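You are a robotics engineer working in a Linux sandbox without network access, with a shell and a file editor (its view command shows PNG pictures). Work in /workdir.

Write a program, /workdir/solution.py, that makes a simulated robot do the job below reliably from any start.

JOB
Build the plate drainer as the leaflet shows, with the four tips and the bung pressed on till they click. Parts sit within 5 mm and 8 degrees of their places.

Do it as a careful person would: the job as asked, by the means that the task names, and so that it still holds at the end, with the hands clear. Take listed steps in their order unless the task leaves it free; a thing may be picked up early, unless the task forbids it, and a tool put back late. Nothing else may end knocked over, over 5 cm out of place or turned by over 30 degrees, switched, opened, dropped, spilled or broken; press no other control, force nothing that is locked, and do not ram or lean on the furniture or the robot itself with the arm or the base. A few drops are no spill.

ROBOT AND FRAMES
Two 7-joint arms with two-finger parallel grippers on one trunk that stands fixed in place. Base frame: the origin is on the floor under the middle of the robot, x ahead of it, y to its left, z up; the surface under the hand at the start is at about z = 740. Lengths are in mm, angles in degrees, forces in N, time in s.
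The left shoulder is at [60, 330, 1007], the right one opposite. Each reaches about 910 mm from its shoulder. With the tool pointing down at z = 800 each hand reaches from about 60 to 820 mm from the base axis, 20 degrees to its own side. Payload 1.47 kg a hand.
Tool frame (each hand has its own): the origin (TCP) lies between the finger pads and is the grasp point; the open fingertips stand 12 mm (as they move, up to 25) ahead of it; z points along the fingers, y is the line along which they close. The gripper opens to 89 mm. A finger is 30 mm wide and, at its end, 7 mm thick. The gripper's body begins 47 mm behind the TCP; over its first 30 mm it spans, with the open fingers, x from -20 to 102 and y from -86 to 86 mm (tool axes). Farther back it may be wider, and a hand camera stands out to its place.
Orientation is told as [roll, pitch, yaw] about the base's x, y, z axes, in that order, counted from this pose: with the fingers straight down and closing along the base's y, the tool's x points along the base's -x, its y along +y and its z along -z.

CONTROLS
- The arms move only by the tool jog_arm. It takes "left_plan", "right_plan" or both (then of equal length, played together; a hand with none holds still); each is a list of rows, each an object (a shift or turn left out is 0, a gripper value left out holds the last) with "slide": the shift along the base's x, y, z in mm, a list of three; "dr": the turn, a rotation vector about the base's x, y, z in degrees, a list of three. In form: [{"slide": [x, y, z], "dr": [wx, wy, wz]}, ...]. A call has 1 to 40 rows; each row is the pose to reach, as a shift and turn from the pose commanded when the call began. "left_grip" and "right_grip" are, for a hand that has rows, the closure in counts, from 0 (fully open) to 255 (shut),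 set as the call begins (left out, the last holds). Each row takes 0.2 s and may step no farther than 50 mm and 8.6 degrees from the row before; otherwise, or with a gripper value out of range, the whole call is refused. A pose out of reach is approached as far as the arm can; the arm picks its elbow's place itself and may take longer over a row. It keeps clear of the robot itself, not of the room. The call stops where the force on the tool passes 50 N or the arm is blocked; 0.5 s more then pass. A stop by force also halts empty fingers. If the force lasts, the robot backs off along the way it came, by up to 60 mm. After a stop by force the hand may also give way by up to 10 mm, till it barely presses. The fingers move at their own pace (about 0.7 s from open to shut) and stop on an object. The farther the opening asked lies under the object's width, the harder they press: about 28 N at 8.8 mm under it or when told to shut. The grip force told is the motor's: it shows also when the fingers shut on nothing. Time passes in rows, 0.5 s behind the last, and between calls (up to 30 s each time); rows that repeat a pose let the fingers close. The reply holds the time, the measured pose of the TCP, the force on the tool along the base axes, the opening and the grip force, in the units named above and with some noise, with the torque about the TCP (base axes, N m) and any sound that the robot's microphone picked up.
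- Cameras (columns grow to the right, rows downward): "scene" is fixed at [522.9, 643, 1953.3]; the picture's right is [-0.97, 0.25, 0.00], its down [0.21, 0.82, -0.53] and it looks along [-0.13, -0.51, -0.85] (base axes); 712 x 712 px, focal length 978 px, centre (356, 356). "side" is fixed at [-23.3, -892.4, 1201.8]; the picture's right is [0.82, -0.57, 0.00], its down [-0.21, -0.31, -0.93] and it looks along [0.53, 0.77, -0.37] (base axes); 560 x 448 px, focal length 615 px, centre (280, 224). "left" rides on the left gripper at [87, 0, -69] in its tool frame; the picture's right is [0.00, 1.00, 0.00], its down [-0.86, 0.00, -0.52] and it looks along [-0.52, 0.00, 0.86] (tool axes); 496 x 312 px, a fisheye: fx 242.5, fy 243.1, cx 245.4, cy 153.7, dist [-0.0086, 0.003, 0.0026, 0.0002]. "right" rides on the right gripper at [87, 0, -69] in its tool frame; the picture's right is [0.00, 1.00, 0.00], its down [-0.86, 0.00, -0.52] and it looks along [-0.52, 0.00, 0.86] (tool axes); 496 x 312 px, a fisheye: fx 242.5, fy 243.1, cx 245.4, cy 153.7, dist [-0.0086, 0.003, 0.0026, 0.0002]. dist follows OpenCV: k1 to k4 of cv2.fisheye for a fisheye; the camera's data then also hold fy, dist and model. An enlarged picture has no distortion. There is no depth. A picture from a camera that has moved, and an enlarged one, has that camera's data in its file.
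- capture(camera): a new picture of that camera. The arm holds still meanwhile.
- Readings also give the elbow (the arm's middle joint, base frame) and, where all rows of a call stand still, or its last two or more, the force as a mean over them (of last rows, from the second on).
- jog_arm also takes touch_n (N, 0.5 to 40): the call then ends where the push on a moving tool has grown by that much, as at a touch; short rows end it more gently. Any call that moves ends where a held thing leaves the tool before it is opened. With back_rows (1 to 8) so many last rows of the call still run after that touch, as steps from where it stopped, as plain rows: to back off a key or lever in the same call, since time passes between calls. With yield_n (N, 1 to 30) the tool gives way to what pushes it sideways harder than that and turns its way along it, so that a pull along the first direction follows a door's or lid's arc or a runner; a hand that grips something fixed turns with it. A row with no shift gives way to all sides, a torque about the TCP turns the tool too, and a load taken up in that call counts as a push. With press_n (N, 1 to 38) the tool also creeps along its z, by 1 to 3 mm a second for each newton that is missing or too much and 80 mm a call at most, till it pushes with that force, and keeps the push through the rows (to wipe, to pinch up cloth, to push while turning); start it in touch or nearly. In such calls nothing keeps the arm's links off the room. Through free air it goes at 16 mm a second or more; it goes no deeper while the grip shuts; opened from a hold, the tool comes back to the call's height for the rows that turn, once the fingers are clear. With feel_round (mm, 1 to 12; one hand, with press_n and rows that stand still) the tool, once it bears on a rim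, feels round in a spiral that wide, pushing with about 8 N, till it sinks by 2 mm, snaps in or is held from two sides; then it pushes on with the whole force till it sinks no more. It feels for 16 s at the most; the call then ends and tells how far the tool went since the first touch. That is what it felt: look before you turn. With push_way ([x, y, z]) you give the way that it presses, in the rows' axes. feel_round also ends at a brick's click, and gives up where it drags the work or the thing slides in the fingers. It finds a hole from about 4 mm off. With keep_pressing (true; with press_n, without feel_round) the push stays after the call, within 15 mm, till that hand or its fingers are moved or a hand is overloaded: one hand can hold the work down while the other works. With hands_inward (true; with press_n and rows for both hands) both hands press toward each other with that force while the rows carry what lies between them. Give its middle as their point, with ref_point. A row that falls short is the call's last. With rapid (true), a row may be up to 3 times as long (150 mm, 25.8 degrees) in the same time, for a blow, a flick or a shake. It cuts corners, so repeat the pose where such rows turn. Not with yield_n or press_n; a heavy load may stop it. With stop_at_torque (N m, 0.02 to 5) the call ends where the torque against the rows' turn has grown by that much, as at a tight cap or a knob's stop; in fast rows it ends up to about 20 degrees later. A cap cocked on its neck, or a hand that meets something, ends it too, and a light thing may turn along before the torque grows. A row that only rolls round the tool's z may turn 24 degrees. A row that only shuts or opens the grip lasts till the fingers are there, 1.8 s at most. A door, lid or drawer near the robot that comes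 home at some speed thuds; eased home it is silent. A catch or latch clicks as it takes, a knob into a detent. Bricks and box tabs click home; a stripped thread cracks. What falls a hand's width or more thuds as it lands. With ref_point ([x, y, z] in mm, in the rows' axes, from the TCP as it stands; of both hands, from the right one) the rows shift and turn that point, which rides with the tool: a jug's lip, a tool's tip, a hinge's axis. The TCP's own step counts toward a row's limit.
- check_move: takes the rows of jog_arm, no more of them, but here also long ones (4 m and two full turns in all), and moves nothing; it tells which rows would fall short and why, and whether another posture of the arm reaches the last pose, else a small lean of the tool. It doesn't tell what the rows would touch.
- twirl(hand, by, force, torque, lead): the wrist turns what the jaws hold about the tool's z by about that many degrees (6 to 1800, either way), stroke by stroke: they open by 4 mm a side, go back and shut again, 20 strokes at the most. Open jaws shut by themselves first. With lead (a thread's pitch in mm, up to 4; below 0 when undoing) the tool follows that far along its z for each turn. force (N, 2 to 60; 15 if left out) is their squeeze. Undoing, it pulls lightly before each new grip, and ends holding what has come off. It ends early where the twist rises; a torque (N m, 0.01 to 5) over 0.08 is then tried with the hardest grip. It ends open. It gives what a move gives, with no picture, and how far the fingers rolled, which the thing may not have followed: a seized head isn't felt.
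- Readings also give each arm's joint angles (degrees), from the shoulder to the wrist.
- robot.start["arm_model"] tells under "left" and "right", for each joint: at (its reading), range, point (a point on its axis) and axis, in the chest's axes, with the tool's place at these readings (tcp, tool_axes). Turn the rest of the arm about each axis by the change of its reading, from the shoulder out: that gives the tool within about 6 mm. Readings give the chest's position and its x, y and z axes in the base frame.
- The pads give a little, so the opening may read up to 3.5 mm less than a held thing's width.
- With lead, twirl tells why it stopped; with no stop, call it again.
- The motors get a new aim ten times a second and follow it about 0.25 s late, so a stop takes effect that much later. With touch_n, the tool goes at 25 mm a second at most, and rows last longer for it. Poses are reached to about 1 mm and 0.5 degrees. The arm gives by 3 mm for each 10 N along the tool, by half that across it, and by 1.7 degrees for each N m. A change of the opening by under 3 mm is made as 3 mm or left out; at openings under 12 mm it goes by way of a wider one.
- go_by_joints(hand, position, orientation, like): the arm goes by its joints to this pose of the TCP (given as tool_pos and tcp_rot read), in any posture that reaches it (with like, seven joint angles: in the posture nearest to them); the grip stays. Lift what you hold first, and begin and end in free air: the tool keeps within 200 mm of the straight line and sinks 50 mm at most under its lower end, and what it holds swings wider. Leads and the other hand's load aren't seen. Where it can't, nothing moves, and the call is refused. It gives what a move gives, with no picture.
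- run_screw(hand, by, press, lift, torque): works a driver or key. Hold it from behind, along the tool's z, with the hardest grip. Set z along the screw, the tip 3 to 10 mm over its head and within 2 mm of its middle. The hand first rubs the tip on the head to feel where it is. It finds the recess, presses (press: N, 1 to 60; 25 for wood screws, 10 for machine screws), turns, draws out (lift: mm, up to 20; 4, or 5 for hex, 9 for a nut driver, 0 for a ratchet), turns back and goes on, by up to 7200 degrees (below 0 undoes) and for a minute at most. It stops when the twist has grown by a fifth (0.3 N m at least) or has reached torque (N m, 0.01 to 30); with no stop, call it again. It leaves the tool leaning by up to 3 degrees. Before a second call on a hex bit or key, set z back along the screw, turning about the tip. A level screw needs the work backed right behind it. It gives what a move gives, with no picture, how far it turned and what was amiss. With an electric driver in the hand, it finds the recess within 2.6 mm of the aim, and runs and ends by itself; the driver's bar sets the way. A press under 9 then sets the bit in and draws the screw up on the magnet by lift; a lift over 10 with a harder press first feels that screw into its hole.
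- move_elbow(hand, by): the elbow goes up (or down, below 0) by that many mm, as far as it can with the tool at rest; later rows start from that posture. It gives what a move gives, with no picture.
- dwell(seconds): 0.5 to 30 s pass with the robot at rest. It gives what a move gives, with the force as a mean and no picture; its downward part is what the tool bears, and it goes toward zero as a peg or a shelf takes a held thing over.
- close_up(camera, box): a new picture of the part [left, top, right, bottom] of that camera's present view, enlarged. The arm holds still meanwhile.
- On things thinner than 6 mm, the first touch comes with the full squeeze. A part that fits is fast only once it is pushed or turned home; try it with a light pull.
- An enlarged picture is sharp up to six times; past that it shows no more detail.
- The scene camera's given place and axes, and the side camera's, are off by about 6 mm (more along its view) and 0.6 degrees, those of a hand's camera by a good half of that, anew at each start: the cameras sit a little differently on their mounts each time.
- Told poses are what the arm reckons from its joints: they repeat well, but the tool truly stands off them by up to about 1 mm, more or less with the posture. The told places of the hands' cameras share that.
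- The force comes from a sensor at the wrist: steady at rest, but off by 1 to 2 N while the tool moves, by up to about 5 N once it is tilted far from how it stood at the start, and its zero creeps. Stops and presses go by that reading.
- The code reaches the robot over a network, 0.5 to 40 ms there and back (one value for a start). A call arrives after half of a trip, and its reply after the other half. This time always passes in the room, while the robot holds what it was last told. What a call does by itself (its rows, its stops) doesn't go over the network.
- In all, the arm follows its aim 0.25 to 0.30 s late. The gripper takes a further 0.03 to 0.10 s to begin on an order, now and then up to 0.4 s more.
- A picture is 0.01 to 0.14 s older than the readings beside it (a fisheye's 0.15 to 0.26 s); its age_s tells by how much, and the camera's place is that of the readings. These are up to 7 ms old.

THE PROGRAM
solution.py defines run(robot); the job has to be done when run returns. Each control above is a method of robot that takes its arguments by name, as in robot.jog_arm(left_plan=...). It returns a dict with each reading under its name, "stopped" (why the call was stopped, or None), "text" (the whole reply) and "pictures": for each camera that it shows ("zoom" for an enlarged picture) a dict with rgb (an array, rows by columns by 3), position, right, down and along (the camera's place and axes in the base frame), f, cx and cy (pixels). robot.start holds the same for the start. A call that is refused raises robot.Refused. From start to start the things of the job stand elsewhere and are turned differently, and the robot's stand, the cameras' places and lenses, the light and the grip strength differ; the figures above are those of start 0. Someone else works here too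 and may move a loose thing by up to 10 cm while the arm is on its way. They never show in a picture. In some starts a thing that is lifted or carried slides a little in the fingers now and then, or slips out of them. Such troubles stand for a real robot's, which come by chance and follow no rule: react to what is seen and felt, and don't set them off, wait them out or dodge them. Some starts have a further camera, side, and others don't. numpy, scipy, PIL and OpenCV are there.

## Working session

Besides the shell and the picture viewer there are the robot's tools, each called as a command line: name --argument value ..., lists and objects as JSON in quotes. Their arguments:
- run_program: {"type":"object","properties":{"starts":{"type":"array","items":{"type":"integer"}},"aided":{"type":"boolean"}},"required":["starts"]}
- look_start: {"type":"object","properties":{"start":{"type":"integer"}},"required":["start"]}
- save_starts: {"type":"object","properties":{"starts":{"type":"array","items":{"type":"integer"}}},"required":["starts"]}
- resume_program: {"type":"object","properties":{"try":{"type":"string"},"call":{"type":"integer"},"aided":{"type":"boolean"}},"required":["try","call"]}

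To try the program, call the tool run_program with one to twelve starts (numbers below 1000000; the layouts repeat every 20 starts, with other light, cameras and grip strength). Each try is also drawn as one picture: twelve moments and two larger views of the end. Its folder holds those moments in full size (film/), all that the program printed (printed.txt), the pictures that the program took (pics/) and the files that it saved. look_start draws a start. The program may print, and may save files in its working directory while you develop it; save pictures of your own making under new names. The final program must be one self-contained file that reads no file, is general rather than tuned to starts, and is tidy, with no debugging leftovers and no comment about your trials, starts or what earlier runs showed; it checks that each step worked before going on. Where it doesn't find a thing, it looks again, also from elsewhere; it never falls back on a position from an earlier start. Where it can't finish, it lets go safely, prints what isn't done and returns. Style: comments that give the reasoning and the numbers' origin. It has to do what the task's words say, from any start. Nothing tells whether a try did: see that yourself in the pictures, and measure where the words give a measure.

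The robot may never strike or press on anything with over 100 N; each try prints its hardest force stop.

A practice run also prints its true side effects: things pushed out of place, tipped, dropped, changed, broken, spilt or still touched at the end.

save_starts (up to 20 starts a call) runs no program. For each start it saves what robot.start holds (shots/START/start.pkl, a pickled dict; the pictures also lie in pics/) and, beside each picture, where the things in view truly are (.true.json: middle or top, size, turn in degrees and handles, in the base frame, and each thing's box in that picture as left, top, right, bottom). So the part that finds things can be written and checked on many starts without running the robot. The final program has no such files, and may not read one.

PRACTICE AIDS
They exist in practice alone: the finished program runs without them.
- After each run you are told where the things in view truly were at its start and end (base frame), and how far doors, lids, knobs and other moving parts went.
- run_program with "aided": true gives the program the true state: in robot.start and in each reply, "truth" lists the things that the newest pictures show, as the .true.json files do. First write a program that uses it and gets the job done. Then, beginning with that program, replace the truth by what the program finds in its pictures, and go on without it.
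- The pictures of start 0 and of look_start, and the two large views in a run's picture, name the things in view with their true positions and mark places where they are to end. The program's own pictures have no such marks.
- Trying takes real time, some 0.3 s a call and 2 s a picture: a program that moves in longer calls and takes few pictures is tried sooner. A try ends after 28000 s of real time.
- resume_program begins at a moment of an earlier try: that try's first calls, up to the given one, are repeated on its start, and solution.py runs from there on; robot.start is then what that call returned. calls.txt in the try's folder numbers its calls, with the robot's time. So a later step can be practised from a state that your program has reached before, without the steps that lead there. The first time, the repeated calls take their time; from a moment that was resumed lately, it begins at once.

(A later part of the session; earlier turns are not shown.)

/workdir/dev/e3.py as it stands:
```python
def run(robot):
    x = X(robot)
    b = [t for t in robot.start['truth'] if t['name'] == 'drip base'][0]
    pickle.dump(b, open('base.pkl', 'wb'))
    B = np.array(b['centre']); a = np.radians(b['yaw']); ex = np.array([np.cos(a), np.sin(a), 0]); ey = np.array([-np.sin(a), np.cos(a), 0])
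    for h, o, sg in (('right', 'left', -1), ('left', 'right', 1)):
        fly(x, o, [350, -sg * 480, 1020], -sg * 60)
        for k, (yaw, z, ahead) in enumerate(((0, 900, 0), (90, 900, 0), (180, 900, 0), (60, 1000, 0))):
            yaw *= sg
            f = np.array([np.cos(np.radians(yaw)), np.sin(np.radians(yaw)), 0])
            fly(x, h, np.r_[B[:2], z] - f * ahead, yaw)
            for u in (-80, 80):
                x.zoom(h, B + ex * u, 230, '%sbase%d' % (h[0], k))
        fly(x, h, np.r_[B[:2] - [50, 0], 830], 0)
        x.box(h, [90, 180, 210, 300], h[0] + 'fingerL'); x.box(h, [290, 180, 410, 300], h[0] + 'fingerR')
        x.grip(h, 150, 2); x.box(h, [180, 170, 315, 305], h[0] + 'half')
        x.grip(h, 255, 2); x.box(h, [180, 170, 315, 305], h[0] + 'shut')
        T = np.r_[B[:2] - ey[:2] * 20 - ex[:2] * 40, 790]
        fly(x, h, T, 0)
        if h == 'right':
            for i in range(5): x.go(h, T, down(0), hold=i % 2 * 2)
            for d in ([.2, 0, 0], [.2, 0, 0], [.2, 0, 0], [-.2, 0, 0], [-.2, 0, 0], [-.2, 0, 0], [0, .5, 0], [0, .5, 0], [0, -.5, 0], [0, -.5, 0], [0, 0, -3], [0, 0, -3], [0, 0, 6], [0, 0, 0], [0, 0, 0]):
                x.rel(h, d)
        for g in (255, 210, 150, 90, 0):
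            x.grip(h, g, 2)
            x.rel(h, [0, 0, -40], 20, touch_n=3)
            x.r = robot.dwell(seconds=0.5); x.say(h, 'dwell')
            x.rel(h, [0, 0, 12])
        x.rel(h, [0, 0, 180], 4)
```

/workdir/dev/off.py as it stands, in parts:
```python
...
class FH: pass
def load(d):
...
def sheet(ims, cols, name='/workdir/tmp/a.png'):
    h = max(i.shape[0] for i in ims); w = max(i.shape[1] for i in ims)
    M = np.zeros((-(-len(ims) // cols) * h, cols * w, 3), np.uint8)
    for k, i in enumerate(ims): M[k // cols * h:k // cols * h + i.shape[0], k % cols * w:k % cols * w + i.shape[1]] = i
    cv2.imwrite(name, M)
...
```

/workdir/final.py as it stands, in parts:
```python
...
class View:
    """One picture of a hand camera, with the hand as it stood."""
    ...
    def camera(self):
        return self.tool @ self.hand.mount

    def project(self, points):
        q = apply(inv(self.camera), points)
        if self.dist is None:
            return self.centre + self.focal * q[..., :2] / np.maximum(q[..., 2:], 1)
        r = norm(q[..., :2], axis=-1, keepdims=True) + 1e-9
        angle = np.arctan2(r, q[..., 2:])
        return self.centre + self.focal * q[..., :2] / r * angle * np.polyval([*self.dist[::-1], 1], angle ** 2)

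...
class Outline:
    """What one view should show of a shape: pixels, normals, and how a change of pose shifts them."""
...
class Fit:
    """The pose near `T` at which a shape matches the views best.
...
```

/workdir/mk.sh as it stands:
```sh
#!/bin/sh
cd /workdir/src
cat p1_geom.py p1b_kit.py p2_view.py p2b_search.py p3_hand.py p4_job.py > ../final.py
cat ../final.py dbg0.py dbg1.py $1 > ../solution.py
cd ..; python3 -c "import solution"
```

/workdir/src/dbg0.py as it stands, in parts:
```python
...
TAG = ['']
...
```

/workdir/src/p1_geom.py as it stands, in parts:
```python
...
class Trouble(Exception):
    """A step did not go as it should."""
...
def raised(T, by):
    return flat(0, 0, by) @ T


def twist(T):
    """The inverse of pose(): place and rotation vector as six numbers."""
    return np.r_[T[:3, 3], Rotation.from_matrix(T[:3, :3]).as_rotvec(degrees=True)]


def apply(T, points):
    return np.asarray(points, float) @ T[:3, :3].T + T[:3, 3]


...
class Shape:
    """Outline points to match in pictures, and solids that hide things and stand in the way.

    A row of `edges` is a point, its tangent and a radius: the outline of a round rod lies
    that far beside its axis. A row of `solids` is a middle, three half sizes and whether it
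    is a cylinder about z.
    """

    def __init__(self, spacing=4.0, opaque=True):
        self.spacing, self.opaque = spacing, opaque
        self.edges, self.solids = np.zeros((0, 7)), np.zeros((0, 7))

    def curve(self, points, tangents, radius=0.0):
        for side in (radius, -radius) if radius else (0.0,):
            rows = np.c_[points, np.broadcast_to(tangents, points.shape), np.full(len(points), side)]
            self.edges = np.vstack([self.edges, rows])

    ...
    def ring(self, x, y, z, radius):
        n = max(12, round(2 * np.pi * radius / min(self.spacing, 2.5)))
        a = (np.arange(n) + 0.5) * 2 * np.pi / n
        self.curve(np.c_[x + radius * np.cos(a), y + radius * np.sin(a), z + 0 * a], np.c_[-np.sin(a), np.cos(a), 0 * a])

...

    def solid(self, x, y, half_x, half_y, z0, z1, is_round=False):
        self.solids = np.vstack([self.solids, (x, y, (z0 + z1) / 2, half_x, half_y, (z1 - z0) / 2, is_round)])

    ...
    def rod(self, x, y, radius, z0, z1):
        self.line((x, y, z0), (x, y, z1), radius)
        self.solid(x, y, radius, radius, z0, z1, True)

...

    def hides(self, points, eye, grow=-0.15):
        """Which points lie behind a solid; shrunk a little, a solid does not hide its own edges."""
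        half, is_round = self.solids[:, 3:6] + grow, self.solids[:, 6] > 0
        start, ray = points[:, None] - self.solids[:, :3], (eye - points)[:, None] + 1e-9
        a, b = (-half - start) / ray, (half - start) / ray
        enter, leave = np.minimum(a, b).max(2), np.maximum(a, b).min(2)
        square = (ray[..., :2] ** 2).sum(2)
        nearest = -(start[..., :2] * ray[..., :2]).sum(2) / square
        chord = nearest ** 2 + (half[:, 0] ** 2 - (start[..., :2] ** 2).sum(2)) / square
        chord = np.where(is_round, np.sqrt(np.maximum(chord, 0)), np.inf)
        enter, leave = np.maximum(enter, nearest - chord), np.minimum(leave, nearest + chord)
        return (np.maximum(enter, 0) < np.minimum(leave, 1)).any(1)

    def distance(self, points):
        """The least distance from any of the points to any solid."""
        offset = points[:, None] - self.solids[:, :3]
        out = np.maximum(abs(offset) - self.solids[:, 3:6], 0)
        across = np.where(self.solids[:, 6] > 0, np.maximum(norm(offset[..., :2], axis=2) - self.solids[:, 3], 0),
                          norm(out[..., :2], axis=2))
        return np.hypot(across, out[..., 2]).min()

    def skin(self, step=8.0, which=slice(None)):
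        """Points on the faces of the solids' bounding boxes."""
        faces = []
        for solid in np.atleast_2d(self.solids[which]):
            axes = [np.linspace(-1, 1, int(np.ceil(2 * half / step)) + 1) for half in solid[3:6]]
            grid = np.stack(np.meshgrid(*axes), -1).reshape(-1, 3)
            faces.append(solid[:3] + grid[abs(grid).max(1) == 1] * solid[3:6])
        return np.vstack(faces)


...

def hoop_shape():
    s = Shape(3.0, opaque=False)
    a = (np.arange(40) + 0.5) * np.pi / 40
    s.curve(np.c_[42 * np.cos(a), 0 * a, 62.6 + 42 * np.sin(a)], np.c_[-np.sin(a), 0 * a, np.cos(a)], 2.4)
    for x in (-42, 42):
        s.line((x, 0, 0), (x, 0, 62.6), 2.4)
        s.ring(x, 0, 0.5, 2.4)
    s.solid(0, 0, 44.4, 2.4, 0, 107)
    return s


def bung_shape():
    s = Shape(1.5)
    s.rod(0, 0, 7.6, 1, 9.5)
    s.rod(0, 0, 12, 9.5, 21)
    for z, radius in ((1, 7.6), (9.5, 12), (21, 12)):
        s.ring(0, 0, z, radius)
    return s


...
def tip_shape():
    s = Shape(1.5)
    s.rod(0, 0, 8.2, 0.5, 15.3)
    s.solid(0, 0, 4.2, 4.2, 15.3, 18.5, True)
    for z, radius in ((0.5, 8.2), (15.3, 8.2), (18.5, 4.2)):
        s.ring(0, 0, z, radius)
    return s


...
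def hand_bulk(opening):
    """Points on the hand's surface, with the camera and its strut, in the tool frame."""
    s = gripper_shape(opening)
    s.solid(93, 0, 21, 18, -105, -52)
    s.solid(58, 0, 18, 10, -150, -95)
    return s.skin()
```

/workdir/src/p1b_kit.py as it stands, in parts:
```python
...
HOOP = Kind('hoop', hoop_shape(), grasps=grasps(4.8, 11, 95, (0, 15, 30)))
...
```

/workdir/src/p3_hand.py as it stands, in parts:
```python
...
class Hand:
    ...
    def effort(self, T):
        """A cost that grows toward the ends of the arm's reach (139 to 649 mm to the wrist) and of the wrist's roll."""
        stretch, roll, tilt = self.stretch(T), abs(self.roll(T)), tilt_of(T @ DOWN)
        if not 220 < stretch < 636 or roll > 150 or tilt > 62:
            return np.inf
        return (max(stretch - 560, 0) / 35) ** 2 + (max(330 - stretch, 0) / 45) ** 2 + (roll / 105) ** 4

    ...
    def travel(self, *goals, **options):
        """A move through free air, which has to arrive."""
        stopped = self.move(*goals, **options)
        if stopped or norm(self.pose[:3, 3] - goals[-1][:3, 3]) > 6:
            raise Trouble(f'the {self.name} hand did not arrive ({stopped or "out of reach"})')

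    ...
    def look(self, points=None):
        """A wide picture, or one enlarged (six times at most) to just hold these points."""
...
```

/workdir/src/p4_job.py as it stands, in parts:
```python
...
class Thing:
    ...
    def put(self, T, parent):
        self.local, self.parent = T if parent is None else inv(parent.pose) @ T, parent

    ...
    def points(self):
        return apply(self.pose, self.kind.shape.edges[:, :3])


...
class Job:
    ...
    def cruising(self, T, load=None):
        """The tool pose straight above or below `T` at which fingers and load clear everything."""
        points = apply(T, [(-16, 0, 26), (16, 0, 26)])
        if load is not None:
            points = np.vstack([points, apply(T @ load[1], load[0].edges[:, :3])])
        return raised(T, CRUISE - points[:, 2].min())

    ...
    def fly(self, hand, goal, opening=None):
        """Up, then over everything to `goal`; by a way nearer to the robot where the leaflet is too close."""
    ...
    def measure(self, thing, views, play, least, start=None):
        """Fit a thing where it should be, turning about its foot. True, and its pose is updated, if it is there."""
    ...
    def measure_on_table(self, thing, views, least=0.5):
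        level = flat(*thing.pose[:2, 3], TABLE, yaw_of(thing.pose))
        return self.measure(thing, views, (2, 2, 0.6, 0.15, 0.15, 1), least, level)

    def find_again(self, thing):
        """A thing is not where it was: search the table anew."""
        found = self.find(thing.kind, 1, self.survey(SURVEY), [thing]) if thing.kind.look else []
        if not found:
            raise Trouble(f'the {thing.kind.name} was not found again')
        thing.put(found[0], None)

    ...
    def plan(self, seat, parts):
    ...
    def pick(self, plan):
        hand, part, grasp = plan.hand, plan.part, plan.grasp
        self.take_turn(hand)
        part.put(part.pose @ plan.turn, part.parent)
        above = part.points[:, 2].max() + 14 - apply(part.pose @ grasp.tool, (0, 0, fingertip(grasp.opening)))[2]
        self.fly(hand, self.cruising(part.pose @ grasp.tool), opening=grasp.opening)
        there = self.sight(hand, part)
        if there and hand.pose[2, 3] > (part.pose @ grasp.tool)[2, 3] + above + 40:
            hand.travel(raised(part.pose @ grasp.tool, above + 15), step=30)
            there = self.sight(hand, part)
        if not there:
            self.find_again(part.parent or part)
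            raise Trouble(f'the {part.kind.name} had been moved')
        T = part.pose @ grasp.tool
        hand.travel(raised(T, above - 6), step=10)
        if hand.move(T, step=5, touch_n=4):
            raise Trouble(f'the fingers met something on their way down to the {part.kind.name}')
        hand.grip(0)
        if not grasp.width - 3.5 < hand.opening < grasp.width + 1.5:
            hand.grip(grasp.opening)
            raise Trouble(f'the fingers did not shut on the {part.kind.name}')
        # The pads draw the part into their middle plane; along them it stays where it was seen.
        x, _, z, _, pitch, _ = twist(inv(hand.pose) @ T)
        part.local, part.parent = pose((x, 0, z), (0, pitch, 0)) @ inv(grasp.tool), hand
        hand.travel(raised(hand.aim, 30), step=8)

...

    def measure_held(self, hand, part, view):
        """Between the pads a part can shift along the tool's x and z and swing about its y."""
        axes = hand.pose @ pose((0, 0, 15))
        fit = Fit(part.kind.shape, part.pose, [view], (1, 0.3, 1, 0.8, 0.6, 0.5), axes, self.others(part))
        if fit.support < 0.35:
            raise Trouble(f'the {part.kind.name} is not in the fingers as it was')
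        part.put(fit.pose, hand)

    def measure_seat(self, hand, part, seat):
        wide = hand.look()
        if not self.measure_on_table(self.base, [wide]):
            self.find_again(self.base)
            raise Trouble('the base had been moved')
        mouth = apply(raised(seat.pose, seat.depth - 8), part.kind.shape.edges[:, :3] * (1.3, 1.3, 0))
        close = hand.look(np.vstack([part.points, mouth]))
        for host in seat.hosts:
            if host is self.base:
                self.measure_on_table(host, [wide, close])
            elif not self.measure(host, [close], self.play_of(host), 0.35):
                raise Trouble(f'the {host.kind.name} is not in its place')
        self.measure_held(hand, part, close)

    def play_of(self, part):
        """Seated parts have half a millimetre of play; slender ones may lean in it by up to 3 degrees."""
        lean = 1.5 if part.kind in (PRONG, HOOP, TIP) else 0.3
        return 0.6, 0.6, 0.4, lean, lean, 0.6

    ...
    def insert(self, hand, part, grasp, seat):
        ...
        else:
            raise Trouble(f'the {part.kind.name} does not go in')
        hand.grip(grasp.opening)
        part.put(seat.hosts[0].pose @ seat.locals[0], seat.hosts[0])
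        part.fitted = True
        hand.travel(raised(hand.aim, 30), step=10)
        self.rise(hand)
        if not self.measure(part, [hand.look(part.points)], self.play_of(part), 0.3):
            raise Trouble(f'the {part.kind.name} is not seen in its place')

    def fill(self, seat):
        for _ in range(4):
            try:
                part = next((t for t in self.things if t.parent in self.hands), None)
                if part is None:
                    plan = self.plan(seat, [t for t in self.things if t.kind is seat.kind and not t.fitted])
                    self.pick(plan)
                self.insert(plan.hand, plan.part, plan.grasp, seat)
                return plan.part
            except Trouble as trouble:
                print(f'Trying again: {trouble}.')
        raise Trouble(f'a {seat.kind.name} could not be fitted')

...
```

View /workdir/tmp/a.png

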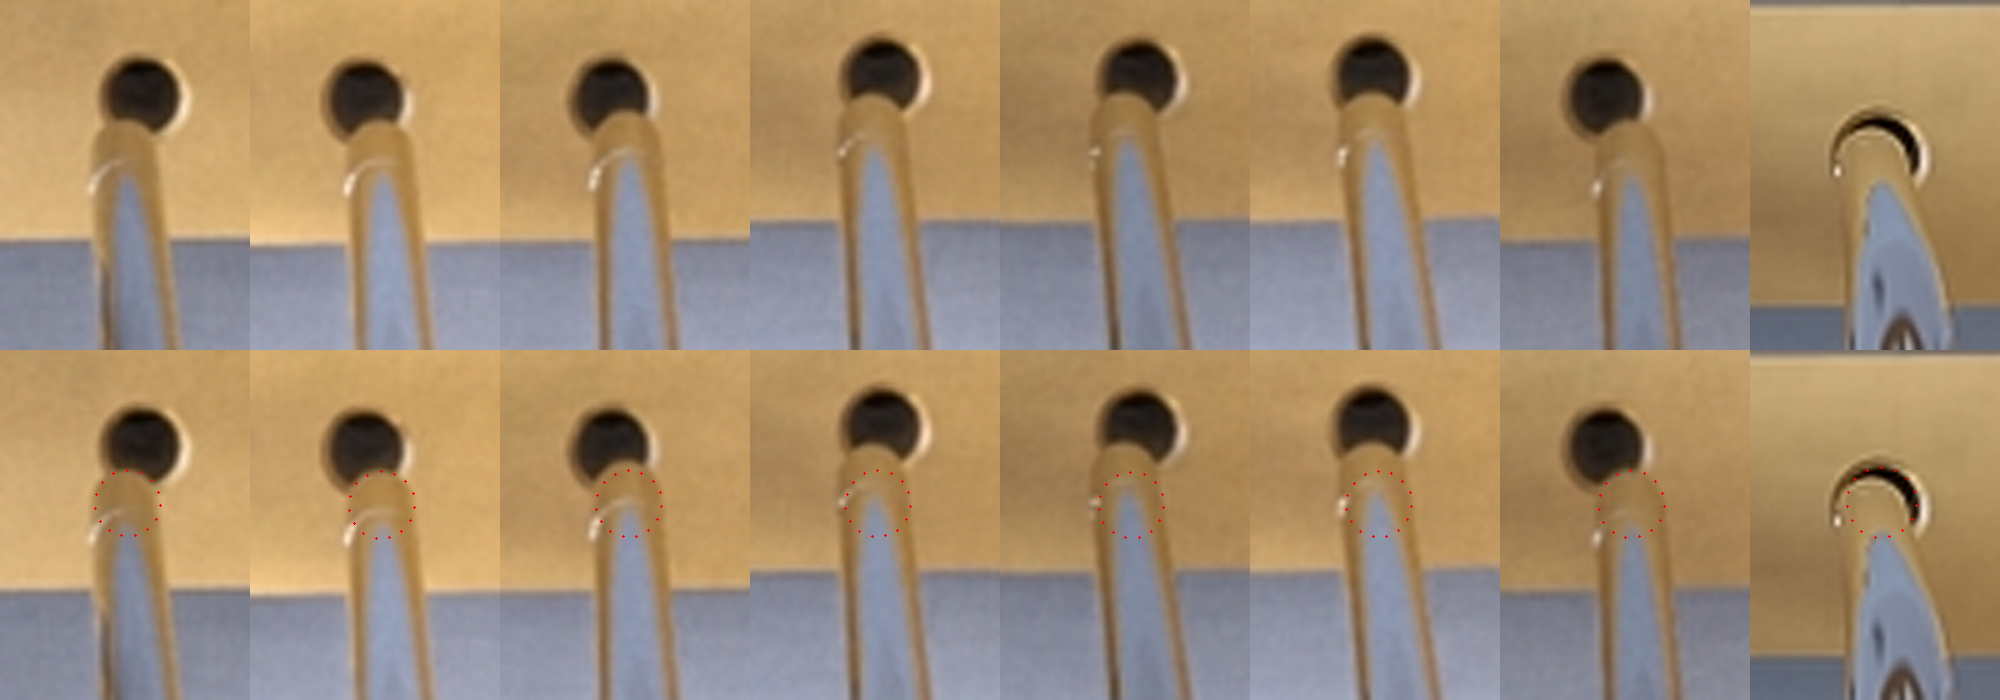

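```bash
cd /workdir && python3 - <<'E'
s=open('/workdir/src/p1_geom.py').read()
s=s.replace('''    that far beside its axis. A row of `solids` is a middle, three half sizes and whether it
    is a cylinder about z.
    """
''','''    that far beside its axis. A row of `solids` is a middle, three half sizes and the number of
    axes in which it is round: 0 for a box, 2 for an upright cylinder, 3 for a ball.
    """
''')
s=s.replace('''    def solid(self, x, y, half_x, half_y, z0, z1, is_round=False):
        self.solids = np.vstack([self.solids, (x, y, (z0 + z1) / 2, half_x, half_y, (z1 - z0) / 2, is_round)])''','''    def solid(self, x, y, half_x, half_y, z0, z1, round_in=0):
        self.solids = np.vstack([self.solids, (x, y, (z0 + z1) / 2, half_x, half_y, (z1 - z0) / 2, round_in)])''')
s=s.replace("self.solid(x, y, radius, radius, z0, z1, True)","self.solid(x, y, radius, radius, z0, z1, 2)")
s=s.replace("s.solid(0, 0, 4.2, 4.2, 15.3, 18.5, True)","s.solid(0, 0, 4.2, 4.2, 15.3, 18.5, 2)")
a=s.index("    def hides(self"); b=s.index("    def skin(self")
s=s[:a]+'''    def hides(self, points, eye, grow=-0.15):
        """Which points lie behind a solid; shrunk a little, a solid does not hide its own edges."""
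        half, is_round = self.solids[:, 3:6] + grow, np.arange(3) < self.solids[:, 6:]
        start, ray = points[:, None] - self.solids[:, :3], (eye - points)[:, None] + 1e-9
        a, b = (-half - start) / ray, (half - start) / ray
        enter, leave = np.minimum(a, b).max(2), np.maximum(a, b).min(2)
        start, ray = start * is_round, ray * is_round
        square = (ray ** 2).sum(2) + 1e-9  # for a box the chord comes out endless
        nearest = -(start * ray).sum(2) / square
        chord = np.sqrt(np.maximum(nearest ** 2 + (half[:, 0] ** 2 - (start ** 2).sum(2)) / square, 0))
        return (np.maximum(np.maximum(enter, nearest - chord), 0) < np.minimum(np.minimum(leave, nearest + chord), 1)).any(1)

    def distance(self, points):
        """The least distance from any of the points to any solid."""
        offset, is_round = points[:, None] - self.solids[:, :3], np.arange(3) < self.solids[:, 6:]
        straight = norm(np.maximum(abs(offset) - self.solids[:, 3:6], 0) * ~is_round, axis=2)
        return np.hypot(straight, np.maximum(norm(offset * is_round, axis=2) - self.solids[:, 3], 0)).min()

'''+s[b:]
a=s.index("def hoop_shape"); b=s.index("def bung_shape")
s=s[:a]+'''def hoop_shape():
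    s = Shape(3.0)
    a = (np.arange(40) + 0.5) * np.pi / 40
    arc = np.c_[42 * np.cos(a), 0 * a, 62.6 + 42 * np.sin(a)]
    s.curve(arc, np.c_[-np.sin(a), 0 * a, np.cos(a)], 2.4)
    for x, _, z in arc:
        s.solid(x, 0, 2.4, 2.4, z - 2.4, z + 2.4, 3)
    for x in (-42, 42):
        s.rod(x, 0, 2.4, 0, 62.6)
    s.spacing = 0.6  # seen edge on, only the legs' ends tell where a hoop is along its plane
    for x in (-42, 42):
        s.ring(x, 0, 0.3, 2.4)
    return s


'''+s[b:]
s=s.replace("    return s.skin()\n","    return np.vstack([s.skin(), s.skin(3.0, [0, 1, 4, 5])])  # finer on the fingers\n")
open('/workdir/src/p1_geom.py','w').write(s)
E
cat > tmp/h1.py <<'E'
import sys; sys.path.insert(0,'/workdir/dev')
from off import *
d='/workdir/runs/010_start1'
L = pickle.load(open(d + '/views.pkl', 'rb')); F = pickle.load(open(d + '/fits.pkl', 'rb'))
ims=[]
for n in (38,44,50,56,70,78,84,90):
    e = L[n]; h = FH(); h.pose, h.opening, h.mount = e['tool'], e['opening'], e['mount']
    v = View(h, dict(e['pic'], rgb=cv2.imread(d + '/v%03d.png' % n)[:, :, ::-1].copy()))
    f=[f for f in F if n in f['views'] and f['name']=='hoop'][0]
    g=Fit(HOOP.shape,f['T'],[v],np.array((1,.3,1,.8,.8,.5)),f['axes']); T=g.pose
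    ends=apply(T,[(42,0,0),(-42,0,0)]); s=np.argmin(norm(ends-v.camera[:3,3],axis=1)); c=v.project(ends[s]).astype(int)
    x0,y0=c[0]-25,c[1]-30
    im=cv2.resize(v.rgb[y0:y0+70,x0:x0+50,::-1],None,fx=5,fy=5,interpolation=cv2.INTER_CUBIC)
    for q in Outline(v,HOOP.shape,T,T,[]).pixels: cv2.circle(im,tuple(((q-(x0,y0)+.5)*5).astype(int)),1,(0,0,255),-1)
    ims.append(im); print(n, g.support, g.seen, g.change, np.round(twist(inv(v.tool)@T)[:3],2))
sheet(ims,8)
E
python3 tmp/h1.py
```

```text
38 0.8357503378341445 96 [-0.09  0.24  0.07  0.05 -0.09 -0.27] [ -0.74   0.15 120.37]
44 0.8490534832822558 98 [ 0.06  0.24  0.12 -0.16  0.07 -0.08] [  0.06   0.52 120.66]
50 0.8199789955563348 97 [-0.52  0.1  -0.15 -0.5  -0.61  0.26] [ -1.68   1.03 120.27]
56 0.761437068287224 97 [-0.35  0.18 -0.1  -0.23 -0.51 -0.07] [ -1.96   0.59 120.55]
70 0.7431709273397265 101 [ 0.    0.13 -0.01  0.2  -0.13 -0.1 ] [ -1.86  -1.42 120.68]
78 0.7778192927038601 101 [-0.07  0.06 -0.05 -0.13 -0.2  -0.11] [ -2.05  -1.53 120.56]
84 0.8173919533522781 97 [ 0.13  0.21  0.07 -0.29  0.14 -0.04] [  0.72   0.74 120.42]
90 0.8186572018680912 44 [ 0.1  -0.05  0.1   0.56  0.26 -0.08] [-24.95  -1.01 117.71]
```

View /workdir/tmp/a.png

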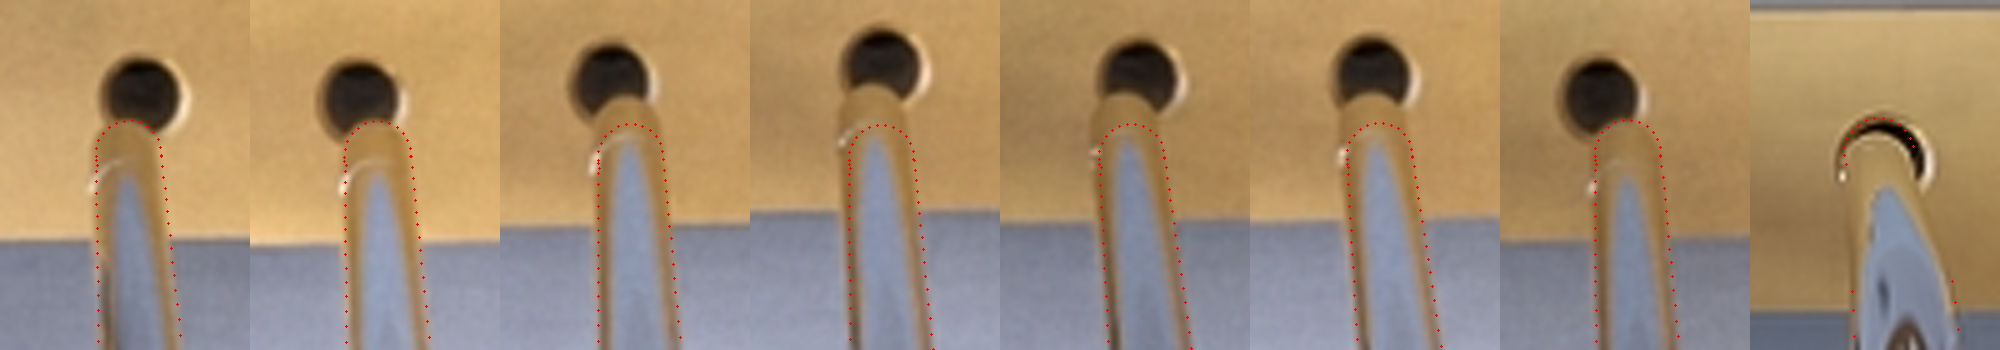

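```bash
cd /workdir && python3 - <<'E'
s=open('/workdir/src/p1_geom.py').read()
s=s.replace('''    for x in (-42, 42):
        s.ring(x, 0, 0.3, 2.4)
''','''    for x, z in itertools.product((-42, 42), (0.3, 12)):  # each leg has a seam near its end
        s.ring(x, 0, z, 2.4)
''')
open('/workdir/src/p1_geom.py','w').write(s)

s=open('/workdir/src/p3_hand.py').read()
s=s.replace('''        if not 220 < stretch < 636 or roll > 150 or tilt > 62:
            return np.inf
        return (max(stretch - 560, 0) / 35) ** 2 + (max(330 - stretch, 0) / 45) ** 2 + (roll / 105) ** 4''','''        apart = norm(apply(T, (0, 0, -120))[:2] - self.shoulder[:2] * (1, -1))  # the other shoulder is in the way within 200 mm
        if not 220 < stretch < 636 or roll > 150 or tilt > 62 or apart < 220:
            return np.inf
        return (np.maximum([stretch - 560, 330 - stretch, 300 - apart], 0) ** 2 / (35 ** 2, 45 ** 2, 40 ** 2)).sum() + (roll / 105) ** 4''')
open('/workdir/src/p3_hand.py','w').write(s)

s=open('/workdir/src/p4_job.py').read()
s=s.replace('''    def measure_held(self, hand, part, view):''','''    def measure_held(self, hand, part, views):''')
s=s.replace("fit = Fit(part.kind.shape, part.pose, [view], (1, 0.3, 1, 0.8, 0.6, 0.5)","fit = Fit(part.kind.shape, part.pose, views, (1, 0.3, 1, 0.8, 0.8, 0.5)")
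s=s.replace('''        close = hand.look(np.vstack([part.points, mouth]))
        for host in seat.hosts:
            if host is self.base:
                self.measure_on_table(host, [wide, close])
            elif not self.measure(host, [close], self.play_of(host), 0.35):
                raise Trouble(f'the {host.kind.name} is not in its place')
        self.measure_held(hand, part, close)''','''        close = [hand.look(np.vstack([part.points, mouth]))]
        if close[0].focal[0] < 800:
            eye = wide.camera[:3, 3]
            close.append(hand.look(mouth[[norm(mouth - eye, axis=1).argmin()]]))
        for host in seat.hosts:
            if host is self.base:
                self.measure_on_table(host, [wide, *close])
            elif not self.measure(host, close, self.play_of(host), 0.35):
                raise Trouble(f'the {host.kind.name} is not in its place')
        self.measure_held(hand, part, close)''')
s=s.replace("touch_n=4)\n        return touched","touch_n=3)\n        return touched")
s=s.replace('''            raise Trouble(f'the {part.kind.name} is not seen in its place')
''','''            raise Trouble(f'the {part.kind.name} is not seen in its place')
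        if part.kind is HOOP:
            part.put(seat.hosts[0].pose @ seat.locals[0], seat.hosts[0])
''')
s=s.replace('''                print(f'Trying again: {trouble}.')
''','''                print(f'Trying again: {str(trouble)[:90]}.')
                for part in [t for t in self.things if t.parent in self.hands]:
                    hand = part.parent
                    if hand.opening < plan.grasp.width - 3.5:
                        TAG[0] = 'lost'
                        part.put(part.pose, None)
                        hand.look()
                        self.fly(hand, self.cruising(hand.aim), opening=89)
                        hand.look()
                        hand.travel(raised(hand.aim, 80))
                        hand.look()
                        self.find_again(part)
''')
open('/workdir/src/p4_job.py','w').write(s)
E
./mk.sh && python3 tmp/h1.py
```

```text
38 0.7913702025900285 114 [-0.09  0.26  0.08  0.02 -0.1  -0.35] [ -0.76   0.22 120.38]
44 0.7978625669030702 117 [ 0.11  0.24  0.12 -0.16  0.06 -0.1 ] [  0.09   0.54 120.66]
50 0.7875719087539106 115 [ 0.19  0.15  0.11 -0.43  0.15  0.19] [  0.43   0.93 120.53]
56 0.6961031820116149 113 [-0.62  0.12 -0.15 -0.31 -0.76 -0.01] [ -2.71   0.7  120.48]
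70 0.6572771504664563 124 [ 0.01  0.12 -0.03  0.21 -0.13 -0.08] [ -1.86  -1.45 120.67]
78 0.676172981120601 124 [-0.07  0.05 -0.09 -0.13 -0.22 -0.1 ] [ -2.1   -1.55 120.52]
84 0.7572019729819539 115 [ 0.17  0.2   0.04 -0.3   0.12 -0.04] [  0.73   0.74 120.39]
90 0.7456614069861891 57 [ 0.21 -0.07  0.2   0.45  0.24 -0.05] [-24.87  -0.87 117.8 ]
```

run_program --starts '[0,1,4,5]'

```text
start 0: the program ran to its end; ended at 668 s after 650 calls; force stops 0; side effects: rack hoop1 is still touched; picture: runs/011_start0/film.png
truly, at the start (base frame, mm): drip base middle [445.0, -97.0, 754.0], turned -85.0 degrees; hoop rail middle [281.0, 15.0, 751.0], turned -87.0 degrees; hoop rail middle [266.0, -236.0, 751.0], turned 107.0 degrees; plate hoop middle [333.0, 203.0, 798.0], turned -5.0 degrees; plate hoop middle [366.0, 201.0, 798.0], turned -5.0 degrees; plate hoop middle [400.0, 198.0, 798.0], turned -5.0 degrees; plate hoop middle [434.0, 195.0, 798.0], turned -5.0 degrees; plate hoop middle [468.0, 192.0, 798.0], turned -5.0 degrees; plate hoop middle [502.0, 190.0, 798.0], turned -5.0 degrees; glass prong middle [387.0, -320.0, 801.0], turned -88.0 degrees; glass prong middle [431.0, -319.0, 801.0], turned -88.0 degrees; glass prong middle [474.0, -317.0, 801.0], turned -88.0 degrees; glass prong middle [518.0, -316.0, 801.0], turned -88.0 degrees; cutlery holder middle [628.0, -349.0, 784.0], turned -64.0 degrees; cutlery divider middle [447.0, -400.0, 795.0], turned -93.0 degrees; cutlery divider middle [483.0, -402.0, 795.0], turned -93.0 degrees
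truly, at the end (base frame, mm): drip base middle [445.0, -97.0, 754.0], turned -85.0 degrees; hoop rail middle [445.0, -59.0, 758.0], turned -85.0 degrees; hoop rail middle [361.0, -65.0, 758.0], turned 95.0 degrees; plate hoop middle [406.0, -107.0, 801.0], turned -86.0 degrees; plate hoop middle [321.0, -498.0, 971.0], turned -120.0 degrees; plate hoop middle [404.0, -77.0, 801.0], turned 95.0 degrees; plate hoop middle [401.0, -47.0, 801.0], turned 95.0 degrees; plate hoop middle [399.0, -19.0, 801.0], turned 95.0 degrees; plate hoop middle [397.0, 11.0, 801.0], turned 95.0 degrees; glass prong middle [387.0, -320.0, 801.0], turned -88.0 degrees; glass prong middle [431.0, -319.0, 801.0], turned -88.0 degrees; glass prong middle [474.0, -317.0, 801.0], turned -88.0 degrees; glass prong middle [518.0, -316.0, 801.0], turned -88.0 degrees; cutlery holder middle [628.0, -349.0, 784.0], turned -64.0 degrees; cutlery divider middle [447.0, -400.0, 795.0], turned -93.0 degrees; cutlery divider middle [483.0, -402.0, 795.0], turned -93.0 degrees
Trying again: the hoop does not go in.
Trying again: the hoop does not go in.
Trying again: the hoop does not go in.
Trying again: the hoop does not go in.
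Not finished: a hoop could not be fitted.

start 1: the program ran to its end; ended at 534 s after 543 calls; force stops 0; side effects: rack hoop1 is still touched; picture: runs/011_start1/film.png
truly, at the start (base frame, mm): drip base middle [437.0, 37.0, 754.0], turned -91.0 degrees; hoop rail middle [285.0, 153.0, 751.0], turned -91.0 degrees; hoop rail middle [273.0, -89.0, 751.0], turned -92.0 degrees; plate hoop middle [358.0, 275.0, 798.0], turned 3.0 degrees; plate hoop middle [392.0, 277.0, 798.0], turned 3.0 degrees; plate hoop middle [426.0, 278.0, 798.0], turned 3.0 degrees; plate hoop middle [460.0, 280.0, 798.0], turned 3.0 degrees; plate hoop middle [494.0, 282.0, 798.0], turned 3.0 degrees; plate hoop middle [528.0, 283.0, 798.0], turned 3.0 degrees; glass prong middle [362.0, -176.0, 801.0], turned -92.0 degrees; glass prong middle [406.0, -177.0, 801.0], turned -92.0 degrees; glass prong middle [450.0, -179.0, 801.0], turned -92.0 degrees; glass prong middle [494.0, -181.0, 801.0], turned -92.0 degrees; cutlery holder middle [620.0, -354.0, 784.0], turned 6.0 degrees; cutlery divider middle [492.0, -268.0, 795.0], turned -104.0 degrees; cutlery divider middle [527.0, -277.0, 795.0], turned -104.0 degrees
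truly, at the end (base frame, mm): drip base middle [437.0, 37.0, 754.0], turned -91.0 degrees; hoop rail middle [355.0, 76.0, 758.0], turned -91.0 degrees; hoop rail middle [439.0, 75.0, 758.0], turned -91.0 degrees; plate hoop middle [358.0, 275.0, 798.0], turned 3.0 degrees; plate hoop middle [329.0, 501.0, 963.0], turned 120.0 degrees; plate hoop middle [397.0, 59.0, 801.0], turned 89.0 degrees; plate hoop middle [397.0, 91.0, 801.0], turned 89.0 degrees; plate hoop middle [398.0, 121.0, 801.0], turned 89.0 degrees; plate hoop middle [398.0, 149.0, 801.0], turned 89.0 degrees; glass prong middle [362.0, -176.0, 801.0], turned -92.0 degrees; glass prong middle [406.0, -177.0, 801.0], turned -92.0 degrees; glass prong middle [450.0, -179.0, 801.0], turned -92.0 degrees; glass prong middle [494.0, -181.0, 801.0], turned -92.0 degrees; cutlery holder middle [620.0, -354.0, 784.0], turned 6.0 degrees; cutlery divider middle [492.0, -268.0, 795.0], turned -104.0 degrees; cutlery divider middle [527.0, -277.0, 795.0], turned -104.0 degrees
Trying again: the hoop does not go in.
Trying again: the hoop does not go in.
Trying again: the hoop does not go in.
Trying again: the hoop does not go in.
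Not finished: a hoop could not be fitted.

start 4: the program ran to its end; ended at 408 s after 333 calls; force stops 0; side effects: none; picture: runs/011_start4/film.png
truly, at the start (base frame, mm): drip base middle [468.0, 17.0, 754.0], turned -87.0 degrees; hoop rail middle [273.0, 136.0, 751.0], turned -88.0 degrees; hoop rail middle [264.0, -120.0, 751.0], turned -100.0 degrees; plate hoop middle [389.0, 289.0, 798.0], turned -3.0 degrees; plate hoop middle [423.0, 287.0, 798.0], turned -3.0 degrees; plate hoop middle [457.0, 285.0, 798.0], turned -3.0 degrees; plate hoop middle [491.0, 284.0, 798.0], turned -3.0 degrees; plate hoop middle [525.0, 282.0, 798.0], turned -3.0 degrees; plate hoop middle [559.0, 280.0, 798.0], turned -3.0 degrees; glass prong middle [406.0, -213.0, 801.0], turned -88.0 degrees; glass prong middle [450.0, -211.0, 801.0], turned -88.0 degrees; glass prong middle [494.0, -209.0, 801.0], turned -88.0 degrees; glass prong middle [538.0, -207.0, 801.0], turned -88.0 degrees; cutlery holder middle [681.0, -219.0, 784.0], turned 106.0 degrees; cutlery divider middle [361.0, -315.0, 795.0], turned -83.0 degrees; cutlery divider middle [397.0, -311.0, 795.0], turned -83.0 degrees
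truly, at the end (base frame, mm): drip base middle [468.0, 17.0, 754.0], turned -87.0 degrees; hoop rail middle [385.0, 51.0, 758.0], turned -87.0 degrees; hoop rail middle [469.0, 55.0, 758.0], turned -87.0 degrees; plate hoop middle [431.0, -23.0, 801.0], turned 93.0 degrees; plate hoop middle [429.0, 8.0, 801.0], turned 93.0 degrees; plate hoop middle [427.0, 38.0, 801.0], turned 93.0 degrees; plate hoop middle [426.0, 68.0, 801.0], turned 92.0 degrees; plate hoop middle [425.0, 98.0, 801.0], turned 92.0 degrees; plate hoop middle [423.0, 126.0, 801.0], turned 93.0 degrees; glass prong middle [406.0, -213.0, 801.0], turned -88.0 degrees; glass prong middle [450.0, -211.0, 801.0], turned -88.0 degrees; glass prong middle [494.0, -209.0, 801.0], turned -88.0 degrees; glass prong middle [538.0, -207.0, 801.0], turned -88.0 degrees; cutlery holder middle [681.0, -219.0, 784.0], turned 106.0 degrees; cutlery divider middle [361.0, -315.0, 795.0], turned -83.0 degrees; cutlery divider middle [397.0, -311.0, 795.0], turned -83.0 degrees
Trying again: the left hand did not arrive (out of reach).
Trying again: no hand can bring a bung to its place.
Trying again: no hand can bring a bung to its place.
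Trying again: no hand can bring a bung to its place.
Not finished: a bung could not be fitted.

start 5: the program ran to its end; ended at 405 s after 329 calls; force stops 0; side effects: none; picture: runs/011_start5/film.png
truly, at the start (base frame, mm): drip base middle [610.0, -20.0, 754.0], turned -79.0 degrees; hoop rail middle [436.0, 87.0, 751.0], turned -89.0 degrees; hoop rail middle [393.0, -202.0, 751.0], turned -76.0 degrees; plate hoop middle [508.0, 230.0, 798.0], turned 0.0 degrees; plate hoop middle [542.0, 230.0, 798.0], turned 0.0 degrees; plate hoop middle [576.0, 230.0, 798.0], turned 0.0 degrees; plate hoop middle [610.0, 230.0, 798.0], turned 0.0 degrees; plate hoop middle [644.0, 230.0, 798.0], turned 0.0 degrees; plate hoop middle [678.0, 230.0, 798.0], turned 0.0 degrees; glass prong middle [528.0, -244.0, 801.0], turned -86.0 degrees; glass prong middle [572.0, -241.0, 801.0], turned -86.0 degrees; glass prong middle [616.0, -238.0, 801.0], turned -86.0 degrees; glass prong middle [660.0, -235.0, 801.0], turned -86.0 degrees; cutlery holder middle [659.0, -352.0, 784.0], turned 177.0 degrees; cutlery divider middle [488.0, -351.0, 795.0], turned -70.0 degrees; cutlery divider middle [522.0, -339.0, 795.0], turned -70.0 degrees
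truly, at the end (base frame, mm): drip base middle [610.0, -20.0, 754.0], turned -79.0 degrees; hoop rail middle [605.0, 17.0, 758.0], turned -79.0 degrees; hoop rail middle [522.0, 2.0, 758.0], turned -79.0 degrees; plate hoop middle [550.0, 83.0, 801.0], turned 101.0 degrees; plate hoop middle [555.0, 54.0, 801.0], turned 101.0 degrees; plate hoop middle [560.0, 25.0, 801.0], turned 101.0 degrees; plate hoop middle [567.0, -5.0, 801.0], turned 101.0 degrees; plate hoop middle [572.0, -35.0, 801.0], turned 101.0 degrees; plate hoop middle [578.0, -64.0, 801.0], turned 101.0 degrees; glass prong middle [528.0, -244.0, 801.0], turned -86.0 degrees; glass prong middle [572.0, -241.0, 801.0], turned -86.0 degrees; glass prong middle [616.0, -238.0, 801.0], turned -86.0 degrees; glass prong middle [660.0, -235.0, 801.0], turned -86.0 degrees; cutlery holder middle [659.0, -352.0, 784.0], turned 177.0 degrees; cutlery divider middle [488.0, -351.0, 795.0], turned -70.0 degrees; cutlery divider middle [522.0, -339.0, 795.0], turned -70.0 degrees
Trying again: the right hand did not arrive (out of reach).
Trying again: no hand can bring a bung to its place.
Trying again: no hand can bring a bung to its place.
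Trying again: no hand can bring a bung to its place.
Not finished: a bung could not be fitted.
```

```bash
cd /workdir; for s in 0 1 4 5; do echo start $s; grep -E "LOWER|== insert" runs/011_start$s/log.txt | awk '/== insert/{printf "\n%s:",$3} /LOWER/{printf " %s",$5}'; echo; done; for s in 4 5; do awk '/== plan bung/{f=1} f' runs/011_start$s/log.txt | head -22| cut -c1-330; done
```

```text
start 0

rail: 15.9 0.3
rail: 0.1
hoop: -0.4
hoop: -0.2
hoop: 0.1
hoop: -0.3
hoop: 0.2
hoop: 21.2 21.8 21.8 22.2 22.7 22.9 22.3 22.6 17.5 17.3 17.0 16.7 16.1 15.8 15.7 15.5 15.0 15.8 15.6 15.7
hoop: 15.8 15.8 15.8 15.7 15.9 15.5 15.3 15.3 15.3 15.6 15.4 15.3 15.3 15.4 15.5 15.4 15.2 15.2 15.4 15.5 15.5 15.2 15.2 15.2 14.9 14.8 14.7 14.8 14.8 15.0 15.1 15.1 14.9 14.7 14.8 14.8
hoop: 15.2 15.1 15.3 14.5 14.6 14.5 14.5 14.3 14.3 14.1 13.9 14.0 14.8 14.9 14.3 14.5 14.9 14.6 14.7 14.6 14.4 14.1 14.4 14.4 14.3 14.0 13.9 14.2 14.4 14.2 14.0 14.0 13.8 14.3 14.4 14.4
hoop: 14.1 14.0 14.3 14.0 14.0 14.0 13.4 13.5 13.9 14.0 14.0 13.9 13.8 13.5 13.9 14.0 14.0 14.0 13.3 13.2 13.3 13.6 13.4 13.3 13.5 13.5 13.4 13.4 13.7 13.8 13.3 13.3 13.3 13.2 13.1 13.0
start 1

rail: 0.5
rail: -0.3
hoop: 0.1
hoop: -0.4
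hoop: -0.2
hoop: -0.8
hoop: 21.6 21.6 22.4 23.1 23.0 22.5 22.5 22.8 22.1 22.9 22.9 22.3
hoop: 22.5 22.1 21.5 22.3 22.2 22.0 22.1 22.2 21.7 21.7 21.6 22.2
hoop: 22.1 21.5 21.6 21.8 21.6 21.8 21.3 21.7 21.3 21.5 21.4 20.9
hoop: 21.3 21.0 20.5 20.8 20.9 21.0 20.3 20.7 21.0 20.6 20.3 20.1
start 4

rail: -0.1
rail: 15.6 -0.1
hoop: 22.7 22.8 22.8 23.1 23.0 23.2 22.9 0.6
hoop: 22.6 22.3 22.6 0.4
hoop: -0.7
hoop: -0.4
hoop: -1.3
hoop: -0.6
bung: 8.8 8.6
start 5

rail: 0.2
rail: 0.8
hoop: 0.1
hoop: -0.2
hoop: -0.1
hoop: 22.2 21.5 21.5 21.8 21.8 14.4 14.5 14.2 13.9 13.8 13.7 -3.3
hoop: -0.2
hoop: 22.5 21.8 22.0 -0.4
bung: 9.3 7.9
== plan bung t=372
   plan left cost 2.3 lean 0 at [336.0, -211.0, 740.0] w 24
== pick bung t=372
   l t373.8 n6 [335.8, -211.4, 908.7] hd-30 ln0 miss [0.2, 0.0, 0.3, -0.1, -0.2, 0.3] F [-0.1, -0.2, 0.1] op 36.9 st552 el1228 j7 22  
   look v111 left pick bung
     fit bung [111] sup 0.92 n 92 [-0.3, 0.5, 0.0, -0.0, 0.0, -0.0]
   l t375.4 n5 [335.6, -210.8, 814.6] hd-30 ln0 miss [0.1, 0.1, 0.5, 0.1, -0.1, 0.1] F [-0.4, -0.2, 0.1] op 36.9 st534 el1202 j7 19  
   look v112 left pick bung
     fit bung [112] sup 0.90 n 98 [-0.3, -0.4, -0.4, 0.0, 0.0, -0.0]
   l t376.8 n4 [334.9, -210.9, 793.5] hd-30 ln0 miss [-0.2, 0.1, 0.1, 0.1, -0.1, 0.1] F [-0.3, -0.4, 0.1] op 36.9 st532 el1195 j7 19  
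   l t378.4 n5 [335.3, -210.4, 777.3] hd-30 ln0 miss [-0.1, -0.6, -0.3, 0.1, -0.1, 0.1] F [-0.5, -0.2, 0.3] op 36.9 st531 el1188 j7 18 {'touch_n': 4} 
   l t379.5 n2 [335.3, -210.4, 777.2] hd-30 ln0 miss [-0.1, -0.3, -0.0, 0.0, -0.0, 0.1] F [-0.6, -0.2, 0.4] op 22.8 st531 el1188 j7 18  
   l t381.1 n5 [334.7, -210.9, 807.7] hd-30 ln0 miss [-0.3, 0.6, -0.5, 0.0, -0.0, 0.0] F [-0.4, -0.2, -0.1] op 22.8 st533 el1200 j7 19  
== insert bung t=381
   l t382.7 n5 [335.4, -211.3, 920.2] hd-30 ln0 miss [0.7, 0.3, -0.5, 0.0, -0.0, 0.0] F [-0.4, -0.2, -0.1] op 22.8 st555 el1230 j7 22  
   l t384.7 n7 [540.7, -103.4, 918.7] hd3 ln0 miss [0.6, -0.1, 0.9, -0.3, 0.2, -0.2] F [-0.6, -0.2, -0.1] op 22.8 st591 el1189 j7 31  
   look v113 left insert bung
     fit base [113] sup 0.84 n 613 [0.8, 0.7, -1.8, -0.1, -0.1, 0.3]
   l t386.7 n6 [541.0, -103.9, 809.8] hd3 ln0 miss [-0.5, -0.0, 0.1, -0.1, 0.1, -0.0] F [-0.5, -0.1, 0.0] op 23.7 st573 el1159 j7 28  
   look v114 left insert bung
     fit base [114] sup 0.79 n 453 [0.1, -1.3, -1.1, -0.2, -0.1, -0.2]
   look v115 left insert bung
== plan bung t=363
   plan right cost 4.3 lean 15 at [421.0, -364.0, 740.0] w 24
== pick bung t=363
   l t366.9 n15 [330.0, 500.0, 1030.3] hd30 ln0 miss [0.0, 0.0, -0.3, -0.1, 0.0, -0.0] F [-0.2, -0.2, 0.6] op 16.0 st364 el1284 j7 -0  
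   r t370.4 n15 [419.9, -370.0, 912.0] hd75 ln15 miss [0.7, 0.1, 0.4, -0.1, 0.0, -0.2] F [-0.3, -0.3, -0.2] op 36.8 st316 el1301 j7 -95  
   look v108 right pick bung
     fit bung [108] sup 0.93 n 80 [1.0, 1.3, 0.0, -0.0, 0.0, -0.0]
   r t372.1 n5 [418.5, -369.5, 814.1] hd75 ln15 miss [-0.1, -0.1, 0.1, 0.3, 0.0, -0.1] F [0.1, 0.0, 0.2] op 36.8 st286 el1303 j7 -107  
   look v109 right pick bung
     fit bung [109] sup 0.94 n 78 [-0.1, -0.2, 0.1, -0.0, 0.0, 0.0]
   r t373.4 n4 [419.3, -369.7, 793.0] hd75 ln15 miss [-0.0, 0.5, 0.2, 0.1, 0.0, 0.3] F [0.1, -0.2, 0.0] op 36.8 st283 el1300 j7 -112  
   r t375.0 n5 [418.9, -369.7, 776.5] hd75 ln15 miss [-0.1, 0.1, 0.1, 0.1, 0.0, 0.3] F [0.1, -0.2, -0.2] op 36.8 st282 el1296 j7 -116 {'touch_n': 4} 
   r t376.1 n2 [418.8, -369.8, 776.5] hd75 ln15 miss [-0.2, -0.0, 0.0, -0.3, 0.2, 0.0] F [0.0, -0.1, -0.1] op 23.2 st280 el1297 j7 -117  
   r t377.7 n5 [418.9, -369.7, 806.9] hd75 ln15 miss [0.1, 0.1, -0.3, 0.1, -0.1, 0.0] F [0.1, -0.2, -0.2] op 23.2 st284 el1302 j7 -108  
== insert bung t=378
   r t379.2 n5 [418.4, -369.7, 918.8] hd75 ln15 miss [-0.0, -0.5, -0.4, 0.1, -0.1, 0.0] F [0.2, -0.1, -0.2] op 23.2 st318 el1300 j7 -94  
   r t382.8 n11 [694.2, -129.6, 918.1] hd-4 ln15 miss [0.7, 0.5, 0.5, -0.1, 0.2, -0.1] F [0.2, 0.0, 0.2] op 22.8 st547 el1233 j7 25  
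   look v110 right insert bung
     fit base [110] sup 0.85 n 574 [0.1, -0.8, -0.0, -0.1, -0.1, 0.5]
   r t385.5 n6 [693.4, -127.9, 810.7] hd-4 ln15 miss [-0.3, -0.5, -0.4, -0.2, 0.1, -0.2] F [0.1, 0.0, 0.2] op 23.6 st532 el1202 j7 26  
   look v111 right insert bung
     fit base [111] sup 0.82 n 410 [-0.3, -0.6, -0.3, -0.1, -0.1, 0.1]
```

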